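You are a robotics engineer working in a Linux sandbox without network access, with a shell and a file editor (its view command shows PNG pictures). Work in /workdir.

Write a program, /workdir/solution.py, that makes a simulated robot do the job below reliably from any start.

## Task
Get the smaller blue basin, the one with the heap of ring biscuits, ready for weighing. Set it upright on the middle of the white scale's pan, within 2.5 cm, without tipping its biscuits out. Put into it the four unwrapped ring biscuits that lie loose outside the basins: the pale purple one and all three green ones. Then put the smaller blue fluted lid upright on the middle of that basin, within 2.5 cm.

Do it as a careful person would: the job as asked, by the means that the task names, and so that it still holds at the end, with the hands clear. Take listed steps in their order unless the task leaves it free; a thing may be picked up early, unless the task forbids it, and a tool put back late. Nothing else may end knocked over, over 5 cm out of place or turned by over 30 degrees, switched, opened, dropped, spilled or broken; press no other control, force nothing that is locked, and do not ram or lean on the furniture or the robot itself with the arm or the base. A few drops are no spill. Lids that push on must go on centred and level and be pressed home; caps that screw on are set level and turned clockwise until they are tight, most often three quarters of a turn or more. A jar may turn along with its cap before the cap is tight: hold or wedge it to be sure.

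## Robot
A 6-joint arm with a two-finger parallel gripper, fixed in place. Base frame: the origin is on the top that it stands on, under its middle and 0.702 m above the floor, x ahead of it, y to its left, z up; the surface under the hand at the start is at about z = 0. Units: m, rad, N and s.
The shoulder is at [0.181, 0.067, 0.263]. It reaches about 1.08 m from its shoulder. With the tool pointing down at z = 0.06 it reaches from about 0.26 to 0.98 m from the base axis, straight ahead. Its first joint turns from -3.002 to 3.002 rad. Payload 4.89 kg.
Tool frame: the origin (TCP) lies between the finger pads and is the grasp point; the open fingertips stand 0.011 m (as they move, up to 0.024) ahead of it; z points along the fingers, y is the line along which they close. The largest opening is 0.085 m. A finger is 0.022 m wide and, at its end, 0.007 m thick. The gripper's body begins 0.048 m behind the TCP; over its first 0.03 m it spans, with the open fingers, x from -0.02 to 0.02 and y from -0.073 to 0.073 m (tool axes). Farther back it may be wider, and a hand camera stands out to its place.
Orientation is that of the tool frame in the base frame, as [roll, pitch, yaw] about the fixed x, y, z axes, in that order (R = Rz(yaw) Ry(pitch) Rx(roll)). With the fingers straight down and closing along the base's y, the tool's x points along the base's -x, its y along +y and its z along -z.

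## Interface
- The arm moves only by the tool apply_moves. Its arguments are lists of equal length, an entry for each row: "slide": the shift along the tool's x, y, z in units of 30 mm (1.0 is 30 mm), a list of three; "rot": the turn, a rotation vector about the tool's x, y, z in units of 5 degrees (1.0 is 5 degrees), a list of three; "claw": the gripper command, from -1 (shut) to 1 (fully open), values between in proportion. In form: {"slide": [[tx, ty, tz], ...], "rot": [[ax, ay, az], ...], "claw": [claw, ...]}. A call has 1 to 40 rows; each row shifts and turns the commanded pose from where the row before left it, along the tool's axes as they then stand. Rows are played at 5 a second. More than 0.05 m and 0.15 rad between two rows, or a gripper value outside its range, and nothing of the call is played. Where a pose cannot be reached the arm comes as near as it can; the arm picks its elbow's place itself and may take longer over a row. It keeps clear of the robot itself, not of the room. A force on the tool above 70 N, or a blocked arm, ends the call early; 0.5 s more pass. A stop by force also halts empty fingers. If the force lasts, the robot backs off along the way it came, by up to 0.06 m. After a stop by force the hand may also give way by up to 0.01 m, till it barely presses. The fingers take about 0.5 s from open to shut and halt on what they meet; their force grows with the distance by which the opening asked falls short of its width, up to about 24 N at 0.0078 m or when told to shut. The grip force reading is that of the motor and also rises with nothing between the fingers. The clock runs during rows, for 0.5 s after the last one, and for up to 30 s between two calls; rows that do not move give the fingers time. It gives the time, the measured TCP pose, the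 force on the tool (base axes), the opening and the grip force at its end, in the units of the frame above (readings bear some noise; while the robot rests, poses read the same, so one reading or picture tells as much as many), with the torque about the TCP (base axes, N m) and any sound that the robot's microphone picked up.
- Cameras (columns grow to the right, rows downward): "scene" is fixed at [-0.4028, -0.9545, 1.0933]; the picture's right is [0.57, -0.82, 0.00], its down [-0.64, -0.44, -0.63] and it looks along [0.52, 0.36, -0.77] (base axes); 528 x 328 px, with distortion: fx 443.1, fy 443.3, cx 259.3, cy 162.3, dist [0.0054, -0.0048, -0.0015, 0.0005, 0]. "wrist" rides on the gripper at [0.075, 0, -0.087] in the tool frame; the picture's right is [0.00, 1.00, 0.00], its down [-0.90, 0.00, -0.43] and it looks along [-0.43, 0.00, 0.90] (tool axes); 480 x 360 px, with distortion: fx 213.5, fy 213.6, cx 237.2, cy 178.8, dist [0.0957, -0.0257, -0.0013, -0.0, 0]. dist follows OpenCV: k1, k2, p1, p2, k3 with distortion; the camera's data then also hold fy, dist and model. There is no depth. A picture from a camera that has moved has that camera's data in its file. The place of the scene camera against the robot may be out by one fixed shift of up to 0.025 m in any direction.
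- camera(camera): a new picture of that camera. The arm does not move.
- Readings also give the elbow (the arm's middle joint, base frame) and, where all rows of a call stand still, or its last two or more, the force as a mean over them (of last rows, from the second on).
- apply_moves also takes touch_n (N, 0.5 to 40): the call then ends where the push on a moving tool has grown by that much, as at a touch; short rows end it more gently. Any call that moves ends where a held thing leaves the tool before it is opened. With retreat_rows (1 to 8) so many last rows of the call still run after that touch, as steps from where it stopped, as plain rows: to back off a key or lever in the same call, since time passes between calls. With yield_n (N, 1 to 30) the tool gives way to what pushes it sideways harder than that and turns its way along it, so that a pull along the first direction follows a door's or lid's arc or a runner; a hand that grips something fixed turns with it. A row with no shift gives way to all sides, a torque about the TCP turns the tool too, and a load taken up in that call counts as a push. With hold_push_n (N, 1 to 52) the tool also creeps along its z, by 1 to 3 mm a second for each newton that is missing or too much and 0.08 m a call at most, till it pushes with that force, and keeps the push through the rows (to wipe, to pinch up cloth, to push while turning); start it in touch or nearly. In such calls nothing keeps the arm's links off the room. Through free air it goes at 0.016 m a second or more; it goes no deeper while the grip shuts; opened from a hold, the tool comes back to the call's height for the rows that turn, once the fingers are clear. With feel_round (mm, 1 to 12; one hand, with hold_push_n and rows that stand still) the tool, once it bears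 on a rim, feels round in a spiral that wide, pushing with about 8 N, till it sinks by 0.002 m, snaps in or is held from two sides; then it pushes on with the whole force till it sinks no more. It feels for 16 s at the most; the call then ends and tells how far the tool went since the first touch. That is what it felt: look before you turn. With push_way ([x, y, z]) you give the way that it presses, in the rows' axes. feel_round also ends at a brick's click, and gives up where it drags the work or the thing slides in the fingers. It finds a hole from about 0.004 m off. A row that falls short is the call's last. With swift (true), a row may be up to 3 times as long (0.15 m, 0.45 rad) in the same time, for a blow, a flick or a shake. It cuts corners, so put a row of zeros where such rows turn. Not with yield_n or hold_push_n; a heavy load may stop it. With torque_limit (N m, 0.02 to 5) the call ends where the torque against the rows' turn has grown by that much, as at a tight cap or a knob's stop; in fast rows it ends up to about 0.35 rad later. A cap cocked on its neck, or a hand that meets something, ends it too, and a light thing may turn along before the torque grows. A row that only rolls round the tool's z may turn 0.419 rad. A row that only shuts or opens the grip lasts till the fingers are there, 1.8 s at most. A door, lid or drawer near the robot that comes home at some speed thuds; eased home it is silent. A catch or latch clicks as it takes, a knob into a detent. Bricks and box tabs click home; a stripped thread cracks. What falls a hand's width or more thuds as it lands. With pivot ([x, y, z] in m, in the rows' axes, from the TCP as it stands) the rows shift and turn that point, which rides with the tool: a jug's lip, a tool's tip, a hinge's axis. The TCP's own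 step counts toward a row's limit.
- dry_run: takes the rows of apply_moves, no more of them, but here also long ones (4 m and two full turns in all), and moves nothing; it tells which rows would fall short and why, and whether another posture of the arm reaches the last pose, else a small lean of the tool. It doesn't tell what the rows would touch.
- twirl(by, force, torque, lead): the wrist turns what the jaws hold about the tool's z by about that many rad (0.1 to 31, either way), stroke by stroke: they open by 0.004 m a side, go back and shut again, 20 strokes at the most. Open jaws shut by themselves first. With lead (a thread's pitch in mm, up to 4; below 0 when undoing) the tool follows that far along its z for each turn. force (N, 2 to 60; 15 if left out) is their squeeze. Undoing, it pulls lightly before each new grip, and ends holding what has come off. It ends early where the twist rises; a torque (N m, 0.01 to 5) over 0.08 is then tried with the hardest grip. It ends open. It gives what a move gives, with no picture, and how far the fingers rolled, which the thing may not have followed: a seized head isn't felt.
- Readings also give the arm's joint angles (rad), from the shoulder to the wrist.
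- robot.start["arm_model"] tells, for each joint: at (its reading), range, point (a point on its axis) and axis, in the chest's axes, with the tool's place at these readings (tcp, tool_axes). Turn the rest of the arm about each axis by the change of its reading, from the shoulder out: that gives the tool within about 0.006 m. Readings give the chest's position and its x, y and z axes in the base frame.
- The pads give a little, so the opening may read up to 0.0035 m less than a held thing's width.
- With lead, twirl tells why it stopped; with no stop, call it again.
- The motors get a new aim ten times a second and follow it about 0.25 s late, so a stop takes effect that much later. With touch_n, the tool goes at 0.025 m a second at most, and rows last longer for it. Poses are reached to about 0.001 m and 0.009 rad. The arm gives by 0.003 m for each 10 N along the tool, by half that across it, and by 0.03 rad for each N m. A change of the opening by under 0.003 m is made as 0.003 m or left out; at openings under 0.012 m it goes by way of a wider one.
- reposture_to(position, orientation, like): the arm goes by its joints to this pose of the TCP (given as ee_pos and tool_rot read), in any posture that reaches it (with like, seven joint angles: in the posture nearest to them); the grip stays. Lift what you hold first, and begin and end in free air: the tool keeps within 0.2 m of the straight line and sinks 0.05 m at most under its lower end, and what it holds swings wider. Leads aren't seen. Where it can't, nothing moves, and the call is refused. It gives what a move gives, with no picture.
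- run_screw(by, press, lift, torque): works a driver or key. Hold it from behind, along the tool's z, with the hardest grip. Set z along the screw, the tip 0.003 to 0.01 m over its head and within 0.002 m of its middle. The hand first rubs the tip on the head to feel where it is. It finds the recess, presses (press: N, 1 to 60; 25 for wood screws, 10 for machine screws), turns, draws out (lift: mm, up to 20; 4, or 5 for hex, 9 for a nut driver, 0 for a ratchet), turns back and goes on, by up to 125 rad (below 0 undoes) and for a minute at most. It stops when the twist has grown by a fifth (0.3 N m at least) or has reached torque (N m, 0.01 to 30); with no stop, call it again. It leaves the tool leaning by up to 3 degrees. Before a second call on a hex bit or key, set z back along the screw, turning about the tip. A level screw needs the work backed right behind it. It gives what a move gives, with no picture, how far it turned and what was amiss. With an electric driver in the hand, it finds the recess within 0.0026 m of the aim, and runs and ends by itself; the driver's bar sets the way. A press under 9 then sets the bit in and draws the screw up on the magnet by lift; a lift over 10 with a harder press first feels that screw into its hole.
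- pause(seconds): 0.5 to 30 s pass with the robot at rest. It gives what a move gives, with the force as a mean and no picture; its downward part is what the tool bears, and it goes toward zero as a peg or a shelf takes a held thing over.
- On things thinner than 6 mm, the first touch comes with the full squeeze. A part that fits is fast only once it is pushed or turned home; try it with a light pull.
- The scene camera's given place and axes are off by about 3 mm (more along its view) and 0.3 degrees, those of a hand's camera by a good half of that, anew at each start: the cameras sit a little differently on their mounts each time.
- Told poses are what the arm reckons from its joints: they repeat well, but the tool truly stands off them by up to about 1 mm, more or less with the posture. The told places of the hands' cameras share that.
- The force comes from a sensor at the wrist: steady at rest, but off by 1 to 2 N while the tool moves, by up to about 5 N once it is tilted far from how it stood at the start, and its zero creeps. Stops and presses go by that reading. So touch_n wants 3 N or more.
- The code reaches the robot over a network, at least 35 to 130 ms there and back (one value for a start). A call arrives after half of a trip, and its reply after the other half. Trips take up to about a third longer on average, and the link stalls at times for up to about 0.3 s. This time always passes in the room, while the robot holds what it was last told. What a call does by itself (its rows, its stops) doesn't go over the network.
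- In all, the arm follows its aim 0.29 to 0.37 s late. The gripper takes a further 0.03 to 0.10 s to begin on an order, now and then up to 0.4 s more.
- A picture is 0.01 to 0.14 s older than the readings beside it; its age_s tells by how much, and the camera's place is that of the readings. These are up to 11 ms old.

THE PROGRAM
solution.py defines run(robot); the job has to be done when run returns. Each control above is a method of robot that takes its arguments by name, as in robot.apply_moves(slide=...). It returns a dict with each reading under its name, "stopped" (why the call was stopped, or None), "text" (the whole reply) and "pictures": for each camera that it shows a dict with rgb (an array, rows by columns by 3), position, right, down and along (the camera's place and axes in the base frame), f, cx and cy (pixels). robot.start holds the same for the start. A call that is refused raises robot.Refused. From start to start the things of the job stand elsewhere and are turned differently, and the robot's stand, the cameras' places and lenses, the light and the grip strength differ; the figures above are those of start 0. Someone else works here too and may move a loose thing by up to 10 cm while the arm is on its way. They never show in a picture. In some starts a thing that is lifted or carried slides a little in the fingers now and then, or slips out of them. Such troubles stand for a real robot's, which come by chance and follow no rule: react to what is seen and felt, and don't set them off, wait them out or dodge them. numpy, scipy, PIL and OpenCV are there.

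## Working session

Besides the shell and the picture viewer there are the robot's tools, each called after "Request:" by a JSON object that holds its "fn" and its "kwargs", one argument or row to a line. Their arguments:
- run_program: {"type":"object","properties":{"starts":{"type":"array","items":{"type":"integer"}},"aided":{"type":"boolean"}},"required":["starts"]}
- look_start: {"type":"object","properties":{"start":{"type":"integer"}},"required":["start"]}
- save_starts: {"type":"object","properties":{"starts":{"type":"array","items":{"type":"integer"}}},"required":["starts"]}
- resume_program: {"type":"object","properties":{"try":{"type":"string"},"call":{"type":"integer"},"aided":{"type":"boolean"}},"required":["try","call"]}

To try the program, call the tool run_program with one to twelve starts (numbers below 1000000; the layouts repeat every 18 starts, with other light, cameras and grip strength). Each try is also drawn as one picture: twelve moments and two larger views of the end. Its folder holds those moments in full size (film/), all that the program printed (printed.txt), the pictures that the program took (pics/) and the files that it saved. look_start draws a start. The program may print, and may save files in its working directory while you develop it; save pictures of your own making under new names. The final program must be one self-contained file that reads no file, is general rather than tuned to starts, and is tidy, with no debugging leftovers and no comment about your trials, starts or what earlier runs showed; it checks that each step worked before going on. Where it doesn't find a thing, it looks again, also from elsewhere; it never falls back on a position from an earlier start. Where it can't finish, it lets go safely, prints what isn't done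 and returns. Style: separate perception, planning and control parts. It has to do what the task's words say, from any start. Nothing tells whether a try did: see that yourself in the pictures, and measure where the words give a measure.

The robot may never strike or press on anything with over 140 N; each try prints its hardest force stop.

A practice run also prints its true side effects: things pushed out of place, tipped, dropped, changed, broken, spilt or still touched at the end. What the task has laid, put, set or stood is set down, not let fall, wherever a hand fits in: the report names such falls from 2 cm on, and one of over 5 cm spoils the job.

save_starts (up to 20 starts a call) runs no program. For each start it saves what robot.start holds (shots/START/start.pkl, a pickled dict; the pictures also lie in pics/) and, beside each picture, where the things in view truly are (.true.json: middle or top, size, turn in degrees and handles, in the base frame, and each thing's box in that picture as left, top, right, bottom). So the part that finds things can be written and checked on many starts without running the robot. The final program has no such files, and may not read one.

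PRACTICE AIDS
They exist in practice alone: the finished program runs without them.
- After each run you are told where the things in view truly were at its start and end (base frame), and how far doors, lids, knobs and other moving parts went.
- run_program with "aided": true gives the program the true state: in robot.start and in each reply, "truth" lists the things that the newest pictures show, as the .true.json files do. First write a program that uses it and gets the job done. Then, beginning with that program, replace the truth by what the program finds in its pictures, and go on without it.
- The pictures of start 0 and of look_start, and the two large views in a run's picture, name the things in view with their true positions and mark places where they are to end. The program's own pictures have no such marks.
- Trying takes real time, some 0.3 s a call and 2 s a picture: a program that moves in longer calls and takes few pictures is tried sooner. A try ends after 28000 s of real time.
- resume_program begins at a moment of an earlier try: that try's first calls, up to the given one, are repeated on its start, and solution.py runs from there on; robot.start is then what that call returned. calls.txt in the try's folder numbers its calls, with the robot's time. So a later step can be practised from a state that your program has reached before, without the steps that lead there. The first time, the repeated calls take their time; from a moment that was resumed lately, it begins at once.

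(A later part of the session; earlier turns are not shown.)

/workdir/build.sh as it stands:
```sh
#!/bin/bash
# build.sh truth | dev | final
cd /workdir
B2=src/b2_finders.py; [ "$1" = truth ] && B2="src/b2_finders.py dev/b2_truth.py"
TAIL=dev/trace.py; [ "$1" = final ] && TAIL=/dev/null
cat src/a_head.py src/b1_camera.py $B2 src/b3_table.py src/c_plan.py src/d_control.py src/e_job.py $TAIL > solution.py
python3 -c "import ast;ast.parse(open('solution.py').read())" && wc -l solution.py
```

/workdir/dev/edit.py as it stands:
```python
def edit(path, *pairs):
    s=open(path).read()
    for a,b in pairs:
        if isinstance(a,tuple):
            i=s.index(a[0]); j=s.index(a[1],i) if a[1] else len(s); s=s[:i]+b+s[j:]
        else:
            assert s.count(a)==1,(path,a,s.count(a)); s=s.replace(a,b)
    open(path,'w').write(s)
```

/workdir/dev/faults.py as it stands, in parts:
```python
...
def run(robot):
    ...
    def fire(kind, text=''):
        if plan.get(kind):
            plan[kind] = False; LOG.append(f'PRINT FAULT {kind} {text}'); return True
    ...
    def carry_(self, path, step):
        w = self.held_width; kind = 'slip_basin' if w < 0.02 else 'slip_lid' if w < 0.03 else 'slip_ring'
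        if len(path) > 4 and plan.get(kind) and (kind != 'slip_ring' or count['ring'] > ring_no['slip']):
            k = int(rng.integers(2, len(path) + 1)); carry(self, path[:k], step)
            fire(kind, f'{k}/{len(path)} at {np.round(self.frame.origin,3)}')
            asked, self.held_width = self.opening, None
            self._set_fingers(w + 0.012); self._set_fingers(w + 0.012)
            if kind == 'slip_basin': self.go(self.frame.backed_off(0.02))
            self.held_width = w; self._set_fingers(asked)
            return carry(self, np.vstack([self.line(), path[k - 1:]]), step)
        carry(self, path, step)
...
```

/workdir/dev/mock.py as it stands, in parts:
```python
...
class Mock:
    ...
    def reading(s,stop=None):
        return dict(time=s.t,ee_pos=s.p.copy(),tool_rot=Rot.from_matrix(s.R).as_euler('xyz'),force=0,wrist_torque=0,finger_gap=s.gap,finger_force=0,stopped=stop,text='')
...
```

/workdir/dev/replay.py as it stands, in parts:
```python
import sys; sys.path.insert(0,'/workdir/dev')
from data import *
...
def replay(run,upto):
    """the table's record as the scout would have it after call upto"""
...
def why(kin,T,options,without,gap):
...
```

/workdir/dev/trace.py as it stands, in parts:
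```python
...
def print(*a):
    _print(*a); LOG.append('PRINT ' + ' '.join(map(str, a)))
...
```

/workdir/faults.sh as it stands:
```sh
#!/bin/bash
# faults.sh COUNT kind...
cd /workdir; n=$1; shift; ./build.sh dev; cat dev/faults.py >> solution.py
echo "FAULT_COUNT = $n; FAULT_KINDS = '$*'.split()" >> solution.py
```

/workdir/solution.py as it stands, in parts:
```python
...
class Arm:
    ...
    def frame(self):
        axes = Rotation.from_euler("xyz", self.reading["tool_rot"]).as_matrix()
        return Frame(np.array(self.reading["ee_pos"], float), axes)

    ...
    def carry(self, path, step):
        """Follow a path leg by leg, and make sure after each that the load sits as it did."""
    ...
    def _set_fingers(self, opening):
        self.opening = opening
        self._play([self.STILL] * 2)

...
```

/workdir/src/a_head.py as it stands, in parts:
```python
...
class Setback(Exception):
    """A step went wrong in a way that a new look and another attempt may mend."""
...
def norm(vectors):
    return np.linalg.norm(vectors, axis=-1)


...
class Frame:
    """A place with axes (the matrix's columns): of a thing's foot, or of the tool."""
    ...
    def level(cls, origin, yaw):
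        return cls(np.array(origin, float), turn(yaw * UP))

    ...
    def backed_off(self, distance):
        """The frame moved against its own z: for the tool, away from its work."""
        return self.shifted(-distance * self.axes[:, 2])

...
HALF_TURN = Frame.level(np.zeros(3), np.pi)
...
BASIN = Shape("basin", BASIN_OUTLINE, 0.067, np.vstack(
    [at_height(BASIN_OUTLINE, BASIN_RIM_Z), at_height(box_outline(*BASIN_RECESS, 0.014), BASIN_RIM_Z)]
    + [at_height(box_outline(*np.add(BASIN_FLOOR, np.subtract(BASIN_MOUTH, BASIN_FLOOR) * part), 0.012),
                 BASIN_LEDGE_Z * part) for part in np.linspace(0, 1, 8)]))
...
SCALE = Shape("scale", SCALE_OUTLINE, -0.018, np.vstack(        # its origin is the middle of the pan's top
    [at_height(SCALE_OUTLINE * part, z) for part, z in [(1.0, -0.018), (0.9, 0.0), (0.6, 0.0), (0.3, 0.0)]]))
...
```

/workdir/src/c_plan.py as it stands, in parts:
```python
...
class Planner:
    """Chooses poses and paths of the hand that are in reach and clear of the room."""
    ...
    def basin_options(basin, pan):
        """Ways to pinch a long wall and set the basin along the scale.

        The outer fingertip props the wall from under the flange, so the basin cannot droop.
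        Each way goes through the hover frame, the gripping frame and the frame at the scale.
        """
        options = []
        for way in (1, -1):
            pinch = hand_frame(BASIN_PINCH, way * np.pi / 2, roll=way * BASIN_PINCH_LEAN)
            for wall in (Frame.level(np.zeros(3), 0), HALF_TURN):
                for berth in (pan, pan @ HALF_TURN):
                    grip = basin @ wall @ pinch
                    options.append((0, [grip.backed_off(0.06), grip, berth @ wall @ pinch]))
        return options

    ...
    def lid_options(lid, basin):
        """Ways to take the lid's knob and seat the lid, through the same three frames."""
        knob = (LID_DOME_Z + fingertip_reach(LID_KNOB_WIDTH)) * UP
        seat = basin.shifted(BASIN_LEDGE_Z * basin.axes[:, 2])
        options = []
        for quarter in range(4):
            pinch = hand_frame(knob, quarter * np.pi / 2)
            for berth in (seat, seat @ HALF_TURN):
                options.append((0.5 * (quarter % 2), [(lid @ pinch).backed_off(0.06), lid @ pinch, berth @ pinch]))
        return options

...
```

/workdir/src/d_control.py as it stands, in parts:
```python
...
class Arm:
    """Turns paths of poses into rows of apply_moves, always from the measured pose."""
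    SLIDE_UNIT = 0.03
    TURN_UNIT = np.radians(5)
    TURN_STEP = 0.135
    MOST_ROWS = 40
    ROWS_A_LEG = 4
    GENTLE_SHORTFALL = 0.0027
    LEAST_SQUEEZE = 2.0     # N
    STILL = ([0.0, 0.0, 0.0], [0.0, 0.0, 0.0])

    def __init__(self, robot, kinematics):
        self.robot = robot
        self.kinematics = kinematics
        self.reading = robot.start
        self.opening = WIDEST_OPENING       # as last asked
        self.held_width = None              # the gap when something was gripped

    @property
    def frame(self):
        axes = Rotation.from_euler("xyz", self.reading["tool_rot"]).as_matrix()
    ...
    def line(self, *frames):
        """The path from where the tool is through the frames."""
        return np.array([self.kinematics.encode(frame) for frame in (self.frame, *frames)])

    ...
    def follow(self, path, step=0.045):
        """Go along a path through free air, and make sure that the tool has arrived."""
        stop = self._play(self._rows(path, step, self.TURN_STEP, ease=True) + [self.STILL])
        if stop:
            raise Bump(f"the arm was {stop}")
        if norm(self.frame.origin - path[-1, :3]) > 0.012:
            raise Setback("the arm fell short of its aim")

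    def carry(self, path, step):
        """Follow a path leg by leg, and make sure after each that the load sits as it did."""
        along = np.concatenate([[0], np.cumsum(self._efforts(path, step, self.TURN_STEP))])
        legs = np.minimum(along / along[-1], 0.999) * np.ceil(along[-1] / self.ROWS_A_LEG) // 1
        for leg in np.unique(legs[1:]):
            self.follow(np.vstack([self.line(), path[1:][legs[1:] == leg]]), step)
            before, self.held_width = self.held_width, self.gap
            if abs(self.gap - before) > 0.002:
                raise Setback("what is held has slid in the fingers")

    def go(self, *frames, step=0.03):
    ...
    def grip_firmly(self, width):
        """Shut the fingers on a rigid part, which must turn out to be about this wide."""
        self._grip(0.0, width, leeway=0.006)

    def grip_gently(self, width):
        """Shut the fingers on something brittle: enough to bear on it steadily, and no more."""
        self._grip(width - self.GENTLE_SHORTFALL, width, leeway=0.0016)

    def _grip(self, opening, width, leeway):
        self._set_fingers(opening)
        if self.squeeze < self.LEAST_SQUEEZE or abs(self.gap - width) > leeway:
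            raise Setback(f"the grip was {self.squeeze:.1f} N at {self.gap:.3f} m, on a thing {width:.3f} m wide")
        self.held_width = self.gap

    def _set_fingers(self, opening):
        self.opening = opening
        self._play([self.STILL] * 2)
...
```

```bash
cd /workdir && python3 - <<'EOF'
import sys; sys.path.insert(0,'/workdir/dev')
from replay import *
kin,T,here=replay('052_start134',84)
print(kin.base,{s.name:f.origin.round(3) for s,f in T.places.items()})
for o in why(kin,T,Planner.basin_options(T.places[BASIN],T.places[SCALE]),[BASIN],0.042): print({k:v for k,v in o.items() if k not in('P','cost')}, o['P'][-1].round(2))
EOF
```

```text
[0.06   0.     0.2628] {'scale': array([ 0.19 , -0.967,  0.043]), 'basin': array([ 0.424, -0.452,  0.   ]), 'lid': array([ 0.371, -0.766,  0.006])}
{'ok': array([ True,  True, False]), 'roll': array([-2.1, -2.1, -0.2]), 'hand': array([0.064, 0.014, 0.02 ]), 'hb': array([1, 1, 2]), 'link': array([0.087, 0.087, 0.087]), 'lb': array([0, 0, 0]), 'swing': array([-1.38, -1.33, -1.37]), 'room': -9} [ 0.25 -0.95  0.1   1.9  -0.58 -0.2 ]
{'ok': array([ True,  True, False]), 'roll': array([-2.1, -2.1,  2.5]), 'hand': array([0.064, 0.014, 0.02 ]), 'hb': array([1, 1, 0]), 'link': array([ 0.087,  0.087, -0.011]), 'lb': array([ 0,  0, 12]), 'swing': array([-1.38, -1.33, -1.76]), 'room': -9} [ 0.13 -0.99  0.1  -1.24  0.58  0.2 ]
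{'ok': array([ True,  True, False]), 'roll': array([1.4, 1.3, 2.5]), 'hand': array([0.055, 0.024, 0.02 ]), 'hb': array([0, 3, 0]), 'link': array([ 0.087,  0.087, -0.011]), 'lb': array([ 0,  0, 12]), 'swing': array([-1.02, -1.03, -1.76]), 'room': -9} [ 0.13 -0.99  0.1  -1.24  0.58  0.2 ]
{'ok': array([ True,  True, False]), 'roll': array([ 1.4,  1.3, -0.2]), 'hand': array([0.055, 0.024, 0.02 ]), 'hb': array([0, 3, 2]), 'link': array([0.087, 0.087, 0.087]), 'lb': array([0, 0, 0]), 'swing': array([-1.02, -1.03, -1.37]), 'room': -9} [ 0.25 -0.95  0.1   1.9  -0.58 -0.2 ]
{'ok': array([ True,  True, False]), 'roll': array([1. , 1.1, 3. ]), 'hand': array([0.064, 0.014, 0.02 ]), 'hb': array([2, 2, 1]), 'link': array([0.087, 0.087, 0.087]), 'lb': array([0, 0, 0]), 'swing': array([-1.38, -1.33, -1.37]), 'room': -9} [ 0.25 -0.95  0.1  -1.24 -0.58 -0.2 ]
{'ok': array([ True,  True, False]), 'roll': array([ 1. ,  1.1, -0.6]), 'hand': array([0.064, 0.014, 0.02 ]), 'hb': array([2, 2, 3]), 'link': array([ 0.087,  0.087, -0.011]), 'lb': array([ 0,  0, 12]), 'swing': array([-1.38, -1.33, -1.76]), 'room': -9} [ 0.13 -0.99  0.1   1.9   0.58  0.2 ]
{'ok': array([ True,  True, False]), 'roll': array([-1.8, -1.8, -0.6]), 'hand': array([0.055, 0.024, 0.02 ]), 'hb': array([3, 0, 3]), 'link': array([ 0.087,  0.087, -0.011]), 'lb': array([ 0,  0, 12]), 'swing': array([-1.02, -1.03, -1.76]), 'room': -9} [ 0.13 -0.99  0.1   1.9   0.58  0.2 ]
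{'ok': array([ True,  True, False]), 'roll': array([-1.8, -1.8,  3. ]), 'hand': array([0.055, 0.024, 0.02 ]), 'hb': array([3, 0, 1]), 'link': array([0.087, 0.087, 0.087]), 'lb': array([0, 0, 0]), 'swing': array([-1.02, -1.03, -1.37]), 'room': -9} [ 0.25 -0.95  0.1  -1.24 -0.58 -0.2 ]
```

```bash
cd /workdir && python3 - <<'EOF'
import sys; sys.path.insert(0,'dev')
from edit import edit
edit('src/d_control.py',
('''    LEAST_SQUEEZE = 2.0     # N
''','''    LEAST_SQUEEZE = 2.0     # N
    MOST_DRAG = 3.5         # N
'''),
('''        self.held_width = None              # the gap when something was gripped
''','''        self.held_width = None              # the gap when something was gripped
        self.steady_gaps = None             # the least and most gap at which it sits as it was gripped
        self.free_force = np.zeros(3)       # the force last read in free air
'''),
('''            raise Setback("the arm fell short of its aim")
''','''            raise Setback("the arm fell short of its aim")
        self.free_force = np.array(self.reading["force"])
'''),
('''        """Follow a path leg by leg, and make sure after each that the load sits as it did."""
''','''        """Follow a path leg by leg, and make sure after each that the load sits as it did and hangs free."""
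'''),
('''            self.follow(np.vstack([self.line(), path[1:][legs[1:] == leg]]), step)
            before, self.held_width = self.held_width, self.gap
            if abs(self.gap - before) > 0.002:
                raise Setback("what is held has slid in the fingers")
''','''            before = self.free_force
            self.follow(np.vstack([self.line(), path[1:][legs[1:] == leg]]), step)
            if self.steady_gaps and not self.steady_gaps[0] < self.gap < self.steady_gaps[1]:
                self.steady_gaps = None
                raise Setback("what is held has slid in the fingers")
            if norm(np.maximum(self.free_force - before, (-np.inf, -np.inf, 0))) > self.MOST_DRAG:
                raise Setback("what is held touches something")
'''),
('''        self._grip(0.0, width, leeway=0.006)
''','''        self._grip(0.0, width, leeway=0.006, play=0.0008)
'''),
('''        self._grip(width - self.GENTLE_SHORTFALL, width, leeway=0.0016)

    def _grip(self, opening, width, leeway):
''','''        self._grip(width - self.GENTLE_SHORTFALL, width, leeway=0.0016, play=0.002)

    def _grip(self, opening, width, leeway, play):
'''),
('''        self.held_width = self.gap

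    def _set''','''        self.held_width = self.gap
        self.steady_gaps = (min(self.gap, width) - play, max(self.gap, width) + play)

    def _set'''))
edit('src/c_plan.py',
('''        """Ways to pinch a long wall and set the basin along the scale.
''','''        """Ways to pinch a long wall and set the basin along the scale or, if need be, across it.
'''),
('''                for berth in (pan, pan @ HALF_TURN):
                    grip = basin @ wall @ pinch
                    options.append((0, [grip.backed_off(0.06), grip, berth @ wall @ pinch]))
''','''                for quarter in range(4):
                    grip, berth = basin @ wall @ pinch, pan @ Frame.level(np.zeros(3), quarter * np.pi / 2)
                    options.append((6 * (quarter % 2), [grip.backed_off(0.06), grip, berth @ wall @ pinch]))
'''))
EOF
./build.sh dev; python3 - <<'EOF'
import sys; sys.path.insert(0,'/workdir/dev')
from replay import *
kin,T,here=replay('052_start134',84)
for o in why(kin,T,Planner.basin_options(T.places[BASIN],T.places[SCALE]),[BASIN],0.042): print(o['cost'],o['ok'],round(o['room'],3), o['P'][-1].round(2))
EOF
```

```text
1766 solution.py
0 [ True  True False] -9 [ 0.25 -0.95  0.1   1.9  -0.58 -0.2 ]
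6 [ True  True  True] 0.009 [ 0.17 -0.91  0.1   3.47  0.2  -0.58]
0 [ True  True False] -9 [ 0.13 -0.99  0.1  -1.24  0.58  0.2 ]
6 [ True  True False] -9 [ 0.21 -1.03  0.1   0.33 -0.2   0.58]
0 [ True  True False] -9 [ 0.13 -0.99  0.1  -1.24  0.58  0.2 ]
6 [ True  True False] -9 [ 0.21 -1.03  0.1   0.33 -0.2   0.58]
0 [ True  True False] -9 [ 0.25 -0.95  0.1   1.9  -0.58 -0.2 ]
6 [ True  True  True] 0.009 [ 0.17 -0.91  0.1   3.47  0.2  -0.58]
0 [ True  True False] -9 [ 0.25 -0.95  0.1  -1.24 -0.58 -0.2 ]
6 [ True  True  True] 0.009 [ 0.17 -0.91  0.1   0.33  0.2  -0.58]
0 [ True  True False] -9 [ 0.13 -0.99  0.1   1.9   0.58  0.2 ]
6 [ True  True False] -9 [ 0.21 -1.03  0.1   3.47 -0.2   0.58]
0 [ True  True False] -9 [ 0.13 -0.99  0.1   1.9   0.58  0.2 ]
6 [ True  True False] -9 [ 0.21 -1.03  0.1   3.47 -0.2   0.58]
0 [ True  True False] -9 [ 0.25 -0.95  0.1  -1.24 -0.58 -0.2 ]
6 [ True  True  True] 0.009 [ 0.17 -0.91  0.1   0.33  0.2  -0.58]
```

```bash
cd /workdir && python3 - <<'EOF'
import sys; sys.path.insert(0,'dev')
from edit import edit
edit('dev/faults.py',('''        if len(path) > 4 and plan.get(kind)''','''        if len(path) > 4 and kind == 'slip_basin' and plan.get('sag_basin'):
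            k = int(rng.integers(2, len(path) + 1)); carry(self, path[:k], step)
            fire('sag_basin', f'{k}/{len(path)} at {np.round(self.frame.origin,3)}')
            asked, self.held_width = self.opening, None
            self._set_fingers(w + 0.001)
            self.held_width = w; self._set_fingers(asked)
            return carry(self, np.vstack([self.line(), path[k - 1:]]), step)
        if len(path) > 4 and plan.get(kind)'''))
EOF
./faults.sh 1 sag_basin; tail -1 solution.py
```

```text
1766 solution.py
FAULT_COUNT = 1; FAULT_KINDS = 'sag_basin'.split()
```

Request:
{"fn": "run_program", "kwargs": {
  "starts": [134,157,159,161],
  "aided": true
}}

```text
start 134: the program ran to its end; ended at 367 s after 242 calls; force stops 0; side effects: none; picture: runs/053_start134/film.png
truly, at the start (base frame, m): small serving basin middle [0.414, -0.442, 0.034], turned 135.0 degrees; scale pan top [0.195, -0.836, 0.043], turned 16.0 degrees; ring biscuit middle [0.455, -0.566, 0.007], turned 52.0 degrees; ring biscuit middle [0.644, -0.77, 0.008], turned -60.0 degrees; ring biscuit middle [0.165, -0.603, 0.014], turned -131.0 degrees; ring biscuit middle [0.549, -0.515, 0.008], turned -132.0 degrees; small fluted lid middle [0.371, -0.766, 0.028], turned 132.0 degrees; ring biscuit middle [0.455, -0.439, 0.025], turned 81.0 degrees; ring biscuit middle [0.384, -0.439, 0.026], turned -145.0 degrees; ring biscuit middle [0.412, -0.465, 0.03], turned 149.0 degrees; ring biscuit middle [0.464, -0.424, 0.011], turned 129.0 degrees; ring biscuit middle [0.43, -0.45, 0.017], turned -118.0 degrees; ring biscuit middle [0.404, -0.433, 0.011], turned -74.0 degrees; ring biscuit middle [0.37, -0.448, 0.011], turned 32.0 degrees; ring biscuit middle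 [0.352, -0.462, 0.019], turned -38.0 degrees; ring biscuit middle [0.396, -0.488, 0.011], turned -28.0 degrees
truly, at the end (base frame, m): small serving basin middle [0.196, -0.839, 0.077], turned -164.0 degrees; small fluted lid middle [0.197, -0.84, 0.125], turned -164.0 degrees; scale tare key middle [0.27, -0.909, 0.033], slid to -0.0 (shut 0.0, open 0.002); digital scale middle [0.199, -0.851, 0.024], turned 16.0 degrees; wallet flap middle [0.044, -0.843, 0.026], turned to -0.0 degrees (shut 0.0, open 175.0); paper receipt middle [0.042, -0.812, 0.019], its own corners [[0.083, -0.794, 0.019], [0.052, -0.769, 0.019], [0.001, -0.83, 0.019], [0.031, -0.856, 0.019]], 100% lying open; leather wallet middle [0.04, -0.846, 0.013], turned 132.0 degrees; ring biscuit packet middle [0.069, -0.96, 0.015], turned 144.0 degrees; ring biscuit packet middle [0.081, -1.001, 0.026], turned -171.0 degrees; phone neck holder middle [0.211, -1.109, 0.015], turned 135.0 degrees; ring biscuit packet middle [0.019, -0.962, 0.023], turned -172.0 degrees; four-ring packet middle [0.443, -0.656, 0.012], turned 132.0 degrees; full carrier bag middle [0.553, -0.686, 0.029], turned 123.0 degrees
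truly, parts that move: wallet flap turns from 0 (shut) to 175 (open) degrees: -0 at the start, -0 to -0 on the way, -0 at the end; scale tare key slides from 0 (shut) to 2 (open) mm: -0 at the start, -0 to -0 on the way, -0 at the end
faults ['sag_basin']
Looking again, as what is held has slid in the fingers.
While letting go, what is held touches something.
The job is done.
calls 242 time 366.5 cpu 51.6

start 157: the program ran to its end; ended at 381 s after 250 calls; force stops 0; side effects: none; picture: runs/053_start157/film.png
truly, at the start (base frame, m): small serving basin middle [0.379, -0.406, 0.034], turned 135.0 degrees; scale pan top [0.16, -0.8, 0.043], turned 16.0 degrees; ring biscuit middle [0.444, -0.519, 0.007], turned -159.0 degrees; ring biscuit middle [0.659, -0.503, 0.008], turned 7.0 degrees; ring biscuit middle [0.163, -0.505, 0.014], turned 83.0 degrees; ring biscuit middle [0.564, -0.406, 0.008], turned 62.0 degrees; small fluted lid middle [0.335, -0.73, 0.028], turned 132.0 degrees; ring biscuit middle [0.42, -0.403, 0.025], turned 81.0 degrees; ring biscuit middle [0.376, -0.429, 0.03], turned 149.0 degrees; ring biscuit middle [0.394, -0.415, 0.017], turned -118.0 degrees; ring biscuit middle [0.428, -0.388, 0.011], turned 129.0 degrees; ring biscuit middle [0.349, -0.404, 0.026], turned -145.0 degrees; ring biscuit middle [0.369, -0.397, 0.011], turned -74.0 degrees; ring biscuit middle [0.361, -0.452, 0.011], turned -28.0 degrees; ring biscuit middle [0.317, -0.427, 0.019], turned -38.0 degrees; ring biscuit middle [0.335, -0.412, 0.011], turned 32.0 degrees
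truly, at the end (base frame, m): small serving basin middle [0.162, -0.802, 0.077], turned -166.0 degrees; small fluted lid middle [0.163, -0.801, 0.125], turned -166.0 degrees; digital scale middle [0.164, -0.815, 0.024], turned 16.0 degrees; wallet flap middle [0.009, -0.807, 0.026], turned to -0.0 degrees (shut 0.0, open 175.0); paper receipt middle [0.007, -0.777, 0.019], its own corners [[0.048, -0.759, 0.019], [0.017, -0.733, 0.019], [-0.035, -0.795, 0.019], [-0.004, -0.82, 0.019]], 100% lying open; leather wallet middle [0.005, -0.81, 0.013], turned 132.0 degrees; ring biscuit packet middle [0.034, -0.925, 0.015], turned 144.0 degrees; ring biscuit packet middle [0.045, -0.965, 0.026], turned -171.0 degrees; phone neck holder middle [0.175, -1.073, 0.015], turned 135.0 degrees; ring biscuit packet middle [-0.016, -0.927, 0.023], turned -172.0 degrees; four-ring packet middle [0.408, -0.62, 0.012], turned 131.0 degrees; full carrier bag middle [0.517, -0.651, 0.029], turned 123.0 degrees; ring biscuit packet middle [-0.001, -1.092, 0.015], turned 149.0 degrees
truly, parts that move: scale tare key slides from 0 (shut) to 2 (open) mm: -0 at the start, -0 to -0 on the way, -0 at the end; scale power key slides from 0 (shut) to 2 (open) mm: -0 at the start, -0 to -0 on the way, -0 at the end; wallet flap turns from 0 (shut) to 175 (open) degrees: -0 at the start, -0 to -0 on the way, -0 at the end
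faults ['sag_basin']
Looking again, as what is held has slid in the fingers.
While letting go, what is held touches something.
The job is done.
calls 250 time 381.1 cpu 55.5

start 159: the program ran to its end; ended at 393 s after 265 calls; force stops 0; side effects: none; picture: runs/053_start159/film.png
truly, at the start (base frame, m): small serving basin middle [0.343, -0.371, 0.034], turned 135.0 degrees; scale pan top [0.124, -0.765, 0.043], turned 16.0 degrees; ring biscuit middle [0.434, -0.45, 0.007], turned 165.0 degrees; ring biscuit middle [0.631, -0.441, 0.008], turned 122.0 degrees; ring biscuit middle [0.103, -0.338, 0.014], turned 128.0 degrees; ring biscuit middle [0.448, -0.24, 0.008], turned -54.0 degrees; small fluted lid middle [0.3, -0.695, 0.028], turned 132.0 degrees; ring biscuit middle [0.281, -0.392, 0.019], turned -38.0 degrees; crumpled film bag middle [0.06, -0.389, 0.008], its own corners [[0.051, -0.322, 0.008], [-0.004, -0.366, 0.009], [0.066, -0.452, 0.007], [0.12, -0.408, 0.007]], 100% lying open; ring biscuit middle [0.313, -0.369, 0.026], turned -145.0 degrees; ring biscuit middle [0.3, -0.377, 0.011], turned 32.0 degrees; ring biscuit middle [0.341, -0.394, 0.03], turned 149.0 degrees; ring biscuit middle [0.325, -0.417, 0.011], turned -28.0 degrees; ring biscuit middle [0.333, -0.362, 0.011], turned -74.0 degrees; ring biscuit middle [0.359, -0.38, 0.017], turned -118.0 degrees; rubber scrap middle [0.129, -0.602, 0.008], turned 135.0 degrees
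truly, at the end (base frame, m): small serving basin middle [0.124, -0.766, 0.077], turned -163.0 degrees; small fluted lid middle [0.125, -0.765, 0.125], turned -163.0 degrees; digital scale middle [0.128, -0.781, 0.024], turned 16.0 degrees; scale tare key middle [0.199, -0.838, 0.033], slid to -0.0 (shut 0.0, open 0.002); rubber scrap middle [0.128, -0.602, 0.008], turned 129.0 degrees; wallet flap middle [-0.027, -0.772, 0.026], turned to -0.0 degrees (shut 0.0, open 175.0); paper receipt middle [-0.029, -0.742, 0.019], its own corners [[0.012, -0.724, 0.019], [-0.018, -0.698, 0.019], [-0.07, -0.759, 0.019], [-0.039, -0.785, 0.019]], 100% lying open; ring biscuit packet middle [-0.002, -0.889, 0.015], turned 144.0 degrees; ring biscuit packet middle [0.01, -0.93, 0.026], turned -171.0 degrees; four-ring packet middle [0.372, -0.585, 0.012], turned 132.0 degrees; phone neck holder middle [0.14, -1.038, 0.015], turned 135.0 degrees; ring biscuit packet middle [-0.051, -0.891, 0.023], turned -172.0 degrees; ring biscuit packet middle [-0.073, -0.857, 0.023], turned 173.0 degrees; full carrier bag middle [0.482, -0.615, 0.029], turned 122.0 degrees; ring biscuit packet middle [-0.068, -0.965, 0.045], turned -128.0 degrees; ring biscuit packet middle [-0.064, -0.955, 0.029], turned 169.0 degrees
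truly, parts that move: scale tare key slides from 0 (shut) to 2 (open) mm: -0 at the start, -0 to -0 on the way, -0 at the end; scale power key slides from 0 (shut) to 2 (open) mm: -0 at the start, -0 to -0 on the way, -0 at the end; wallet flap turns from 0 (shut) to 175 (open) degrees: -0 at the start, -0 to -0 on the way, -0 at the end
faults ['sag_basin']
Looking again, as what was held slipped out of the fingers.
Looking again, as the basin is not where it was.
The job is done.
calls 265 time 392.6 cpu 72.5

start 161: the program ran to its end; ended at 460 s after 323 calls; force stops 0; side effects: none; picture: runs/053_start161/film.png
truly, at the start (base frame, m): small serving basin middle [0.414, -0.442, 0.034], turned 135.0 degrees; scale pan top [0.195, -0.836, 0.043], turned 16.0 degrees; ring biscuit middle [0.526, -0.502, 0.007], turned 136.0 degrees; ring biscuit middle [0.687, -0.593, 0.008], turned 130.0 degrees; ring biscuit middle [0.004, -0.689, 0.014], turned 103.0 degrees; ring biscuit middle [0.472, -0.569, 0.008], turned -54.0 degrees; small fluted lid middle [0.371, -0.766, 0.028], turned 132.0 degrees; ring biscuit middle [0.455, -0.439, 0.025], turned 81.0 degrees; ring biscuit middle [0.384, -0.439, 0.026], turned -145.0 degrees; ring biscuit middle [0.412, -0.465, 0.03], turned 149.0 degrees; ring biscuit middle [0.464, -0.424, 0.011], turned 129.0 degrees; ring biscuit middle [0.43, -0.45, 0.017], turned -118.0 degrees; ring biscuit middle [0.404, -0.433, 0.011], turned -74.0 degrees; ring biscuit middle [0.37, -0.448, 0.011], turned 32.0 degrees; ring biscuit middle [0.352, -0.462, 0.019], turned -38.0 degrees; ring biscuit middle [0.396, -0.488, 0.011], turned -28.0 degrees
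truly, at the end (base frame, m): small serving basin middle [0.115, -0.863, 0.075], turned 13.0 degrees; scale pan top [0.195, -0.836, 0.043], turned 16.0 degrees; ring biscuit middle [0.526, -0.502, 0.007], turned 136.0 degrees; ring biscuit middle [0.687, -0.593, 0.008], turned 130.0 degrees; ring biscuit middle [0.004, -0.689, 0.014], turned 103.0 degrees; ring biscuit middle [0.472, -0.569, 0.008], turned -54.0 degrees; small fluted lid middle [0.371, -0.766, 0.028], turned 132.0 degrees; ring biscuit middle [0.141, -0.859, 0.056], turned 173.0 degrees; ring biscuit middle [0.129, -0.824, 0.056], turned -85.0 degrees; ring biscuit middle [0.113, -0.844, 0.063], turned 111.0 degrees; ring biscuit middle [0.156, -0.913, 0.056], turned 52.0 degrees; ring biscuit middle [0.108, -0.806, 0.06], turned 158.0 degrees; digital scale middle [0.199, -0.851, 0.024], turned 16.0 degrees; scale tare key middle [0.27, -0.909, 0.033], slid to -0.0 (shut 0.0, open 0.002); ring biscuit middle [0.115, -0.922, 0.048], turned -56.0 degrees; ring biscuit middle [0.084, -0.857, 0.045], turned 29.0 degrees
truly, parts that move: wallet flap turns from 0 (shut) to 175 (open) degrees: -0 at the start, -0 to -0 on the way, -0 at the end; scale power key slides from 0 (shut) to 2 (open) mm: -0 at the start, -0 to -0 on the way, -0 at the end; scale tare key slides from 0 (shut) to 2 (open) mm: -0 at the start, -0 to -0 on the way, -0 at the end
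faults ['sag_basin']
Looking again, as what is held has slid in the fingers.
While letting go, what was held slipped out of the fingers.
Looking again, as there is no clear way for the arm.
Looking again, as the basin is not where it was.
Looking again, as the basin is not where it was.
Looking again, as the basin is not where it was.
Looking again, as the basin is not where it was.
Looking again, as the basin is not where it was.
Looking again, as the basin is not where it was.
Looking again, as the basin is not where it was.
Looking again, as the basin is not where it was.
Looking again, as the basin is not where it was.
Looking again, as the basin is not where it was.
Looking again, as the basin is not where it was.
Looking again, as the basin is not where it was.
Looking again, as the basin is not where it was.
Looking again, as the basin is not where it was.
Looking again, as the basin is not where it was.
Looking again, as the basin is not where it was.
Looking again, as the basin is not where it was.
Looking again, as the basin is not where it was.
Looking again, as the basin is not where it was.
Looking again, as the basin is not where it was.
Looking again, as the basin is not where it was.
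Looking again, as the basin is not where it was.
Stopped, as too many attempts failed. Not done: set the basin on the scale; put the loose biscuits into the basin; put the lid on the basin.
calls 323 time 460.4 cpu 77.1
```

```bash
cd /workdir && for s in 134 157 161; do echo == $s; grep -B3 -A20 "FAULT" runs/053_start$s/log.txt | cut -c1-200 | grep -v "confirm\|picture"; done
```

```text
== 134
PRINT Looking again, as what is held has slid in the fingers.
42 t=68.4 _carry_to_bare_table>go>follow rows=5 p=[0.3701, -0.3967, 0.1241] rpy=[145.0, -0.0, 45.0] F=[-2.7, -1.0, -2.1] T=[0.09, -0.35, 0.21] gap=0.0128 sq=30.8  
44 t=70.0 carry_>carry>follow rows=4 p=[0.3701, -0.3967, 0.124] rpy=[145.0, -0.0, 45.0] F=[-2.5, -1.2, -2.0] T=[0.12, -0.32, 0.21] gap=0.0128 sq=30.5  
PRINT FAULT sag_basin 4/5 at [ 0.37  -0.397  0.124]
45 t=71.1 _carry_to_bare_table>reach>carry_ rows=2 p=[0.3698, -0.3969, 0.1248] rpy=[145.0, -0.0, 45.0] F=[-2.8, -1.1, -1.1] T=[0.07, -0.41, 0.21] gap=0.016 sq=0.2  
46 t=72.3 _carry_to_bare_table>reach>carry_ rows=2 p=[0.371, -0.3971, 0.126] rpy=[145.0, -0.0, 45.0] F=[-2.0, -1.5, 1.6] T=[-0.28, -0.63, 0.2] gap=0.01 sq=30.6  
47 t=73.8 carry_>carry>follow rows=4 p=[0.3691, -0.396, 0.1075] rpy=[145.0, -0.0, 45.0] F=[-3.2, -0.7, 3.0] T=[-0.16, -0.64, 0.18] gap=0.0116 sq=30.6  
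PRINT While letting go, what is held touches something.
48 t=75.0 let_go>_lower>feel_toward rows=27 p=[0.3695, -0.3965, 0.1045] rpy=[145.0, -0.0, 45.0] F=[-1.4, -0.5, 1.6] T=[-0.29, -0.51, 0.24] gap=0.0109 sq=30.8 stopped in row 3: the force on the tool ch
49 t=76.3 _draw_back>_release>open rows=2 p=[0.3693, -0.3965, 0.1035] rpy=[146.0, -0.0, 45.0] F=[-2.6, -0.9, -1.3] T=[0.0, -0.42, 0.2] gap=0.042 sq=0.1  
50 t=77.8 _draw_back>go>follow rows=4 p=[0.3497, -0.3769, 0.1447] rpy=[146.0, -0.0, 45.0] F=[-2.5, -1.0, -1.7] T=[0.0, -0.44, 0.19] gap=0.042 sq=0.1  
52 t=80.3 _take_pair>reach>follow rows=8 p=[0.3581, -0.4588, 0.2201] rpy=[180.0, -13.0, 39.0] F=[-1.2, 0.8, -0.6] T=[-0.11, -0.19, -0.05] gap=0.042 sq=0.0  
54 t=81.9 _take_pair>go>follow rows=4 p=[0.3852, -0.4908, 0.2186] rpy=[-180.0, -12.0, 39.0] F=[-1.4, 0.6, -0.5] T=[-0.1, -0.21, -0.03] gap=0.042 sq=0.0  
   search basin (3.2s): [ 0.4218 -0.4498  0.0025] yaw 134.9 tilt 0.0 match 0.92 err [-0.2 -1.8  2.5] dyaw -0.1
56 t=86.7 set_basin_on_scale>set_basin_on_scale>open rows=2 p=[0.3851, -0.4908, 0.2187] rpy=[-180.0, -12.0, 39.0] F=[-1.4, 0.6, -0.7] T=[-0.08, -0.22, -0.03] gap=0.042 sq=0.0  
58 t=89.1 set_basin_on_scale>reach>follow rows=8 p=[0.3532, -0.3807, 0.1069] rpy=[145.0, -0.0, 45.0] F=[-2.1, -1.3, -1.6] T=[0.03, -0.38, 0.2] gap=0.042 sq=0.1  
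60 t=91.1 _take>go>follow rows=4 p=[0.3661, -0.3911, 0.0804] rpy=[145.0, 0.0, 45.0] F=[-1.7, -1.1, -0.9] T=[0.04, -0.3, 0.16] gap=0.042 sq=0.0  
61 t=93.4 set_basin_on_scale>_take>feel_toward rows=8 p=[0.3781, -0.4034, 0.0561] rpy=[145.0, 0.0, 45.0] F=[-2.2, -1.2, -0.9] T=[0.05, -0.34, 0.2] gap=0.042 sq=0.0  
62 t=94.7 set_basin_on_scale>_take>grip_firmly rows=2 p=[0.3781, -0.4033, 0.0554] rpy=[145.0, -0.0, 45.0] F=[-2.1, -0.7, -1.1] T=[0.05, -0.28, 0.16] gap=0.0148 sq=30.9  
== 157
43 t=72.9 carry_>carry>follow rows=5 p=[0.3915, -0.4507, 0.0961] rpy=[-146.0, 0.0, 48.0] F=[1.3, 0.3, -0.6] T=[-0.13, 0.04, 0.08] gap=0.0148 sq=44.7  
44 t=74.5 carry_>carry>follow rows=5 p=[0.3599, -0.4558, 0.1057] rpy=[-147.0, -0.0, 51.0] F=[0.8, 0.5, -1.0] T=[-0.12, 0.02, 0.05] gap=0.0148 sq=44.9  
45 t=76.5 carry_>carry>follow rows=7 p=[0.3061, -0.4684, 0.116] rpy=[-148.0, -0.0, 57.0] F=[0.5, 0.6, -1.1] T=[-0.11, -0.02, 0.06] gap=0.0148 sq=44.6  
PRINT FAULT sag_basin 6/23 at [ 0.306 -0.468  0.116]
46 t=78.1 _carry_to>reach>carry_ rows=2 p=[0.3062, -0.4685, 0.1157] rpy=[-148.0, -0.0, 57.0] F=[1.0, 0.1, 0.3] T=[-0.05, 0.06, 0.04] gap=0.016 sq=0.5  
47 t=79.3 _carry_to>reach>carry_ rows=2 p=[0.3061, -0.4684, 0.1159] rpy=[-148.0, -0.0, 57.0] F=[0.1, 1.0, 1.1] T=[0.02, 0.26, 0.03] gap=0.012 sq=44.0  
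48 t=81.1 carry_>carry>follow rows=6 p=[0.2617, -0.4876, 0.1171] rpy=[-149.0, -0.0, 63.0] F=[3.0, 1.7, 6.6] T=[0.16, 0.51, -0.17] gap=0.012 sq=44.5  
PRINT Looking again, as what is held has slid in the fingers.
49 t=82.8 _carry_to_bare_table>go>follow rows=5 p=[0.2602, -0.4871, 0.1553] rpy=[-149.0, -0.0, 63.0] F=[0.7, 0.4, -1.1] T=[-0.11, 0.0, 0.04] gap=0.0096 sq=45.1  
51 t=85.0 carry_>carry>follow rows=6 p=[0.2609, -0.4869, 0.1953] rpy=[-149.0, -0.0, 63.0] F=[0.5, -0.2, -0.7] T=[-0.02, -0.04, 0.01] gap=0.0096 sq=44.6  
52 t=86.8 carry_>carry>follow rows=6 p=[0.2722, -0.4634, 0.1685] rpy=[-149.0, -0.0, 61.0] F=[0.6, 0.1, -0.8] T=[-0.05, 0.0, 0.01] gap=0.0096 sq=44.6  
53 t=88.8 carry_>carry>follow rows=7 p=[0.2997, -0.4347, 0.1398] rpy=[-148.0, -1.0, 58.0] F=[0.4, -0.3, -0.4] T=[-0.04, -0.06, -0.01] gap=0.0096 sq=45.0  
54 t=90.4 carry_>carry>follow rows=5 p=[0.3342, -0.4334, 0.1396] rpy=[-147.0, -0.0, 54.0] F=[0.4, 0.6, -0.7] T=[-0.15, -0.04, 0.06] gap=0.0096 sq=45.5  
55 t=92.6 carry_>carry>follow rows=8 p=[0.3768, -0.4619, 0.1137] rpy=[-146.0, 1.0, 51.0] F=[4.4, -1.6, 10.6] T=[0.09, 0.63, 0.09] gap=0.0116 sq=44.6  
PRINT While letting go, what is held touches something.
56 t=93.8 let_go>_lower>feel_toward rows=29 p=[0.3763, -0.4611, 0.1111] rpy=[-145.0, 1.0, 51.0] F=[0.4, 0.3, 2.9] T=[-0.03, 0.31, 0.07] gap=0.0116 sq=44.7 stopped in row 3: the force on the tool chang
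57 t=95.2 _draw_back>_release>open rows=2 p=[0.3752, -0.4608, 0.11] rpy=[-146.0, 0.0, 51.0] F=[0.9, 0.8, 0.1] T=[-0.13, 0.08, 0.08] gap=0.0424 sq=0.6  
58 t=96.6 _draw_back>go>follow rows=4 p=[0.3965, -0.4775, 0.1516] rpy=[-146.0, 0.0, 51.0] F=[1.2, 0.4, 0.3] T=[-0.09, 0.12, 0.05] gap=0.0424 sq=0.1  
60 t=99.2 _take_pair>reach>follow rows=9 p=[0.3209, -0.4804, 0.2253] rpy=[180.0, -13.0, 63.0] F=[0.1, 0.2, -0.5] T=[0.0, 0.0, -0.01] gap=0.0424 sq=0.1  
62 t=100.7 _take_pair>go>follow rows=4 p=[0.2837, -0.4604, 0.2255] rpy=[180.0, -13.0, 63.0] F=[0.7, 0.0, -0.5] T=[0.0, 0.07, 0.02] gap=0.0424 sq=0.1  
   search basin (2.6s): [ 0.3321 -0.432   0.0079] yaw 140.8 tilt 0.0 match 0.94 err [-2.9  2.  10.9] dyaw -0.2
== 161
64 t=104.0 carry_>carry>follow rows=7 p=[0.1213, -0.7602, 0.1256] rpy=[151.0, 3.0, 120.0] F=[1.0, 1.4, -0.7] T=[-0.21, 0.28, -0.06] gap=0.0147 sq=29.1  
65 t=105.7 carry_>carry>follow rows=5 p=[0.1242, -0.7889, 0.1264] rpy=[149.0, 2.0, 115.0] F=[0.6, 1.0, -1.2] T=[-0.14, 0.18, -0.06] gap=0.0147 sq=28.9  
66 t=108.2 carry_>carry>follow rows=9 p=[0.1384, -0.8533, 0.1652] rpy=[145.0, 0.0, 106.0] F=[0.5, 0.9, -1.2] T=[-0.15, 0.18, -0.06] gap=0.0147 sq=29.4  
PRINT FAULT sag_basin 27/28 at [ 0.138 -0.853  0.165]
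67 t=109.9 _carry_to>reach>carry_ rows=2 p=[0.1383, -0.8535, 0.1654] rpy=[145.0, 0.0, 106.0] F=[0.2, 0.8, -0.1] T=[-0.1, 0.1, -0.06] gap=0.0147 sq=0.4  
68 t=111.2 _carry_to>reach>carry_ rows=2 p=[0.1381, -0.8529, 0.1657] rpy=[145.0, 0.0, 106.0] F=[1.2, 0.6, 2.9] T=[-0.03, -0.2, -0.12] gap=0.0108 sq=28.6  
69 t=113.1 carry_>carry>follow rows=6 p=[0.1371, -0.8523, 0.126] rpy=[145.0, 0.0, 106.0] F=[-1.0, 0.5, 3.8] T=[0.04, -0.31, -0.01] gap=0.0135 sq=28.8  
PRINT Looking again, as what is held has slid in the fingers.
70 t=114.8 _carry_to_bare_table>go>follow rows=5 p=[0.1386, -0.8525, 0.165] rpy=[145.0, 0.0, 106.0] F=[1.2, 1.3, 0.2] T=[-0.13, -0.18, -0.08] gap=0.0087 sq=28.7  
72 t=118.2 carry_>carry>follow rows=7 p=[0.1396, -0.8524, 0.225] rpy=[145.0, -0.0, 106.0] F=[1.1, 0.9, -1.4] T=[-0.12, 0.2, -0.04] gap=0.0057 sq=27.3  
PRINT While letting go, what was held slipped out of the fingers.
73 t=119.6 _draw_back>_release>open rows=2 p=[0.1396, -0.8524, 0.2249] rpy=[145.0, -0.0, 106.0] F=[0.9, 0.6, -0.7] T=[-0.05, 0.09, -0.03] gap=0.042 sq=0.1  
75 t=122.1 _take_pair>reach>follow rows=8 p=[0.1823, -0.8615, 0.2233] rpy=[180.0, -2.0, 100.0] F=[0.0, 0.8, 0.0] T=[-0.13, 0.03, 0.01] gap=0.042 sq=0.0  
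77 t=123.7 _take_pair>go>follow rows=4 p=[0.2239, -0.8546, 0.2218] rpy=[180.0, -2.0, 100.0] F=[0.6, 0.3, 0.4] T=[-0.04, 0.09, 0.02] gap=0.042 sq=0.1  
   search basin (5.1s): [ 0.1055 -0.8685  0.0016] yaw 15.2 tilt 0.0 match 0.69 err [ -9.5  -5.5 -23.4] dyaw 2.2
79 t=130.3 set_basin_on_scale>set_basin_on_scale>open rows=2 p=[0.2237, -0.8546, 0.2219] rpy=[180.0, -2.0, 100.0] F=[0.4, 0.1, 0.4] T=[-0.01, 0.07, 0.02] gap=0.042 sq=0.1  
PRINT Looking again, as there is no clear way for the arm.
80 t=131.6 _draw_back>_release>open rows=2 p=[0.2237, -0.8546, 0.2218] rpy=[180.0, -2.0, 99.0] F=[0.2, 0.1, 0.5] T=[-0.02, 0.03, 0.02] gap=0.054 sq=0.0  
82 t=135.6 _take_pair>reach>follow rows=15 p=[0.1588, -0.8447, 0.1712] rpy=[180.0, -12.0, -177.0] F=[0.5, 0.4, 0.4] T=[-0.04, 0.06, 0.04] gap=0.054 sq=0.1  
84 t=137.2 _take_pair>go>follow rows=4 p=[0.1608, -0.8861, 0.1708] rpy=[180.0, -13.0, -177.0] F=[-0.1, 1.7, 0.2] T=[-0.23, -0.01, 0.08] gap=0.054 sq=0.1  
```

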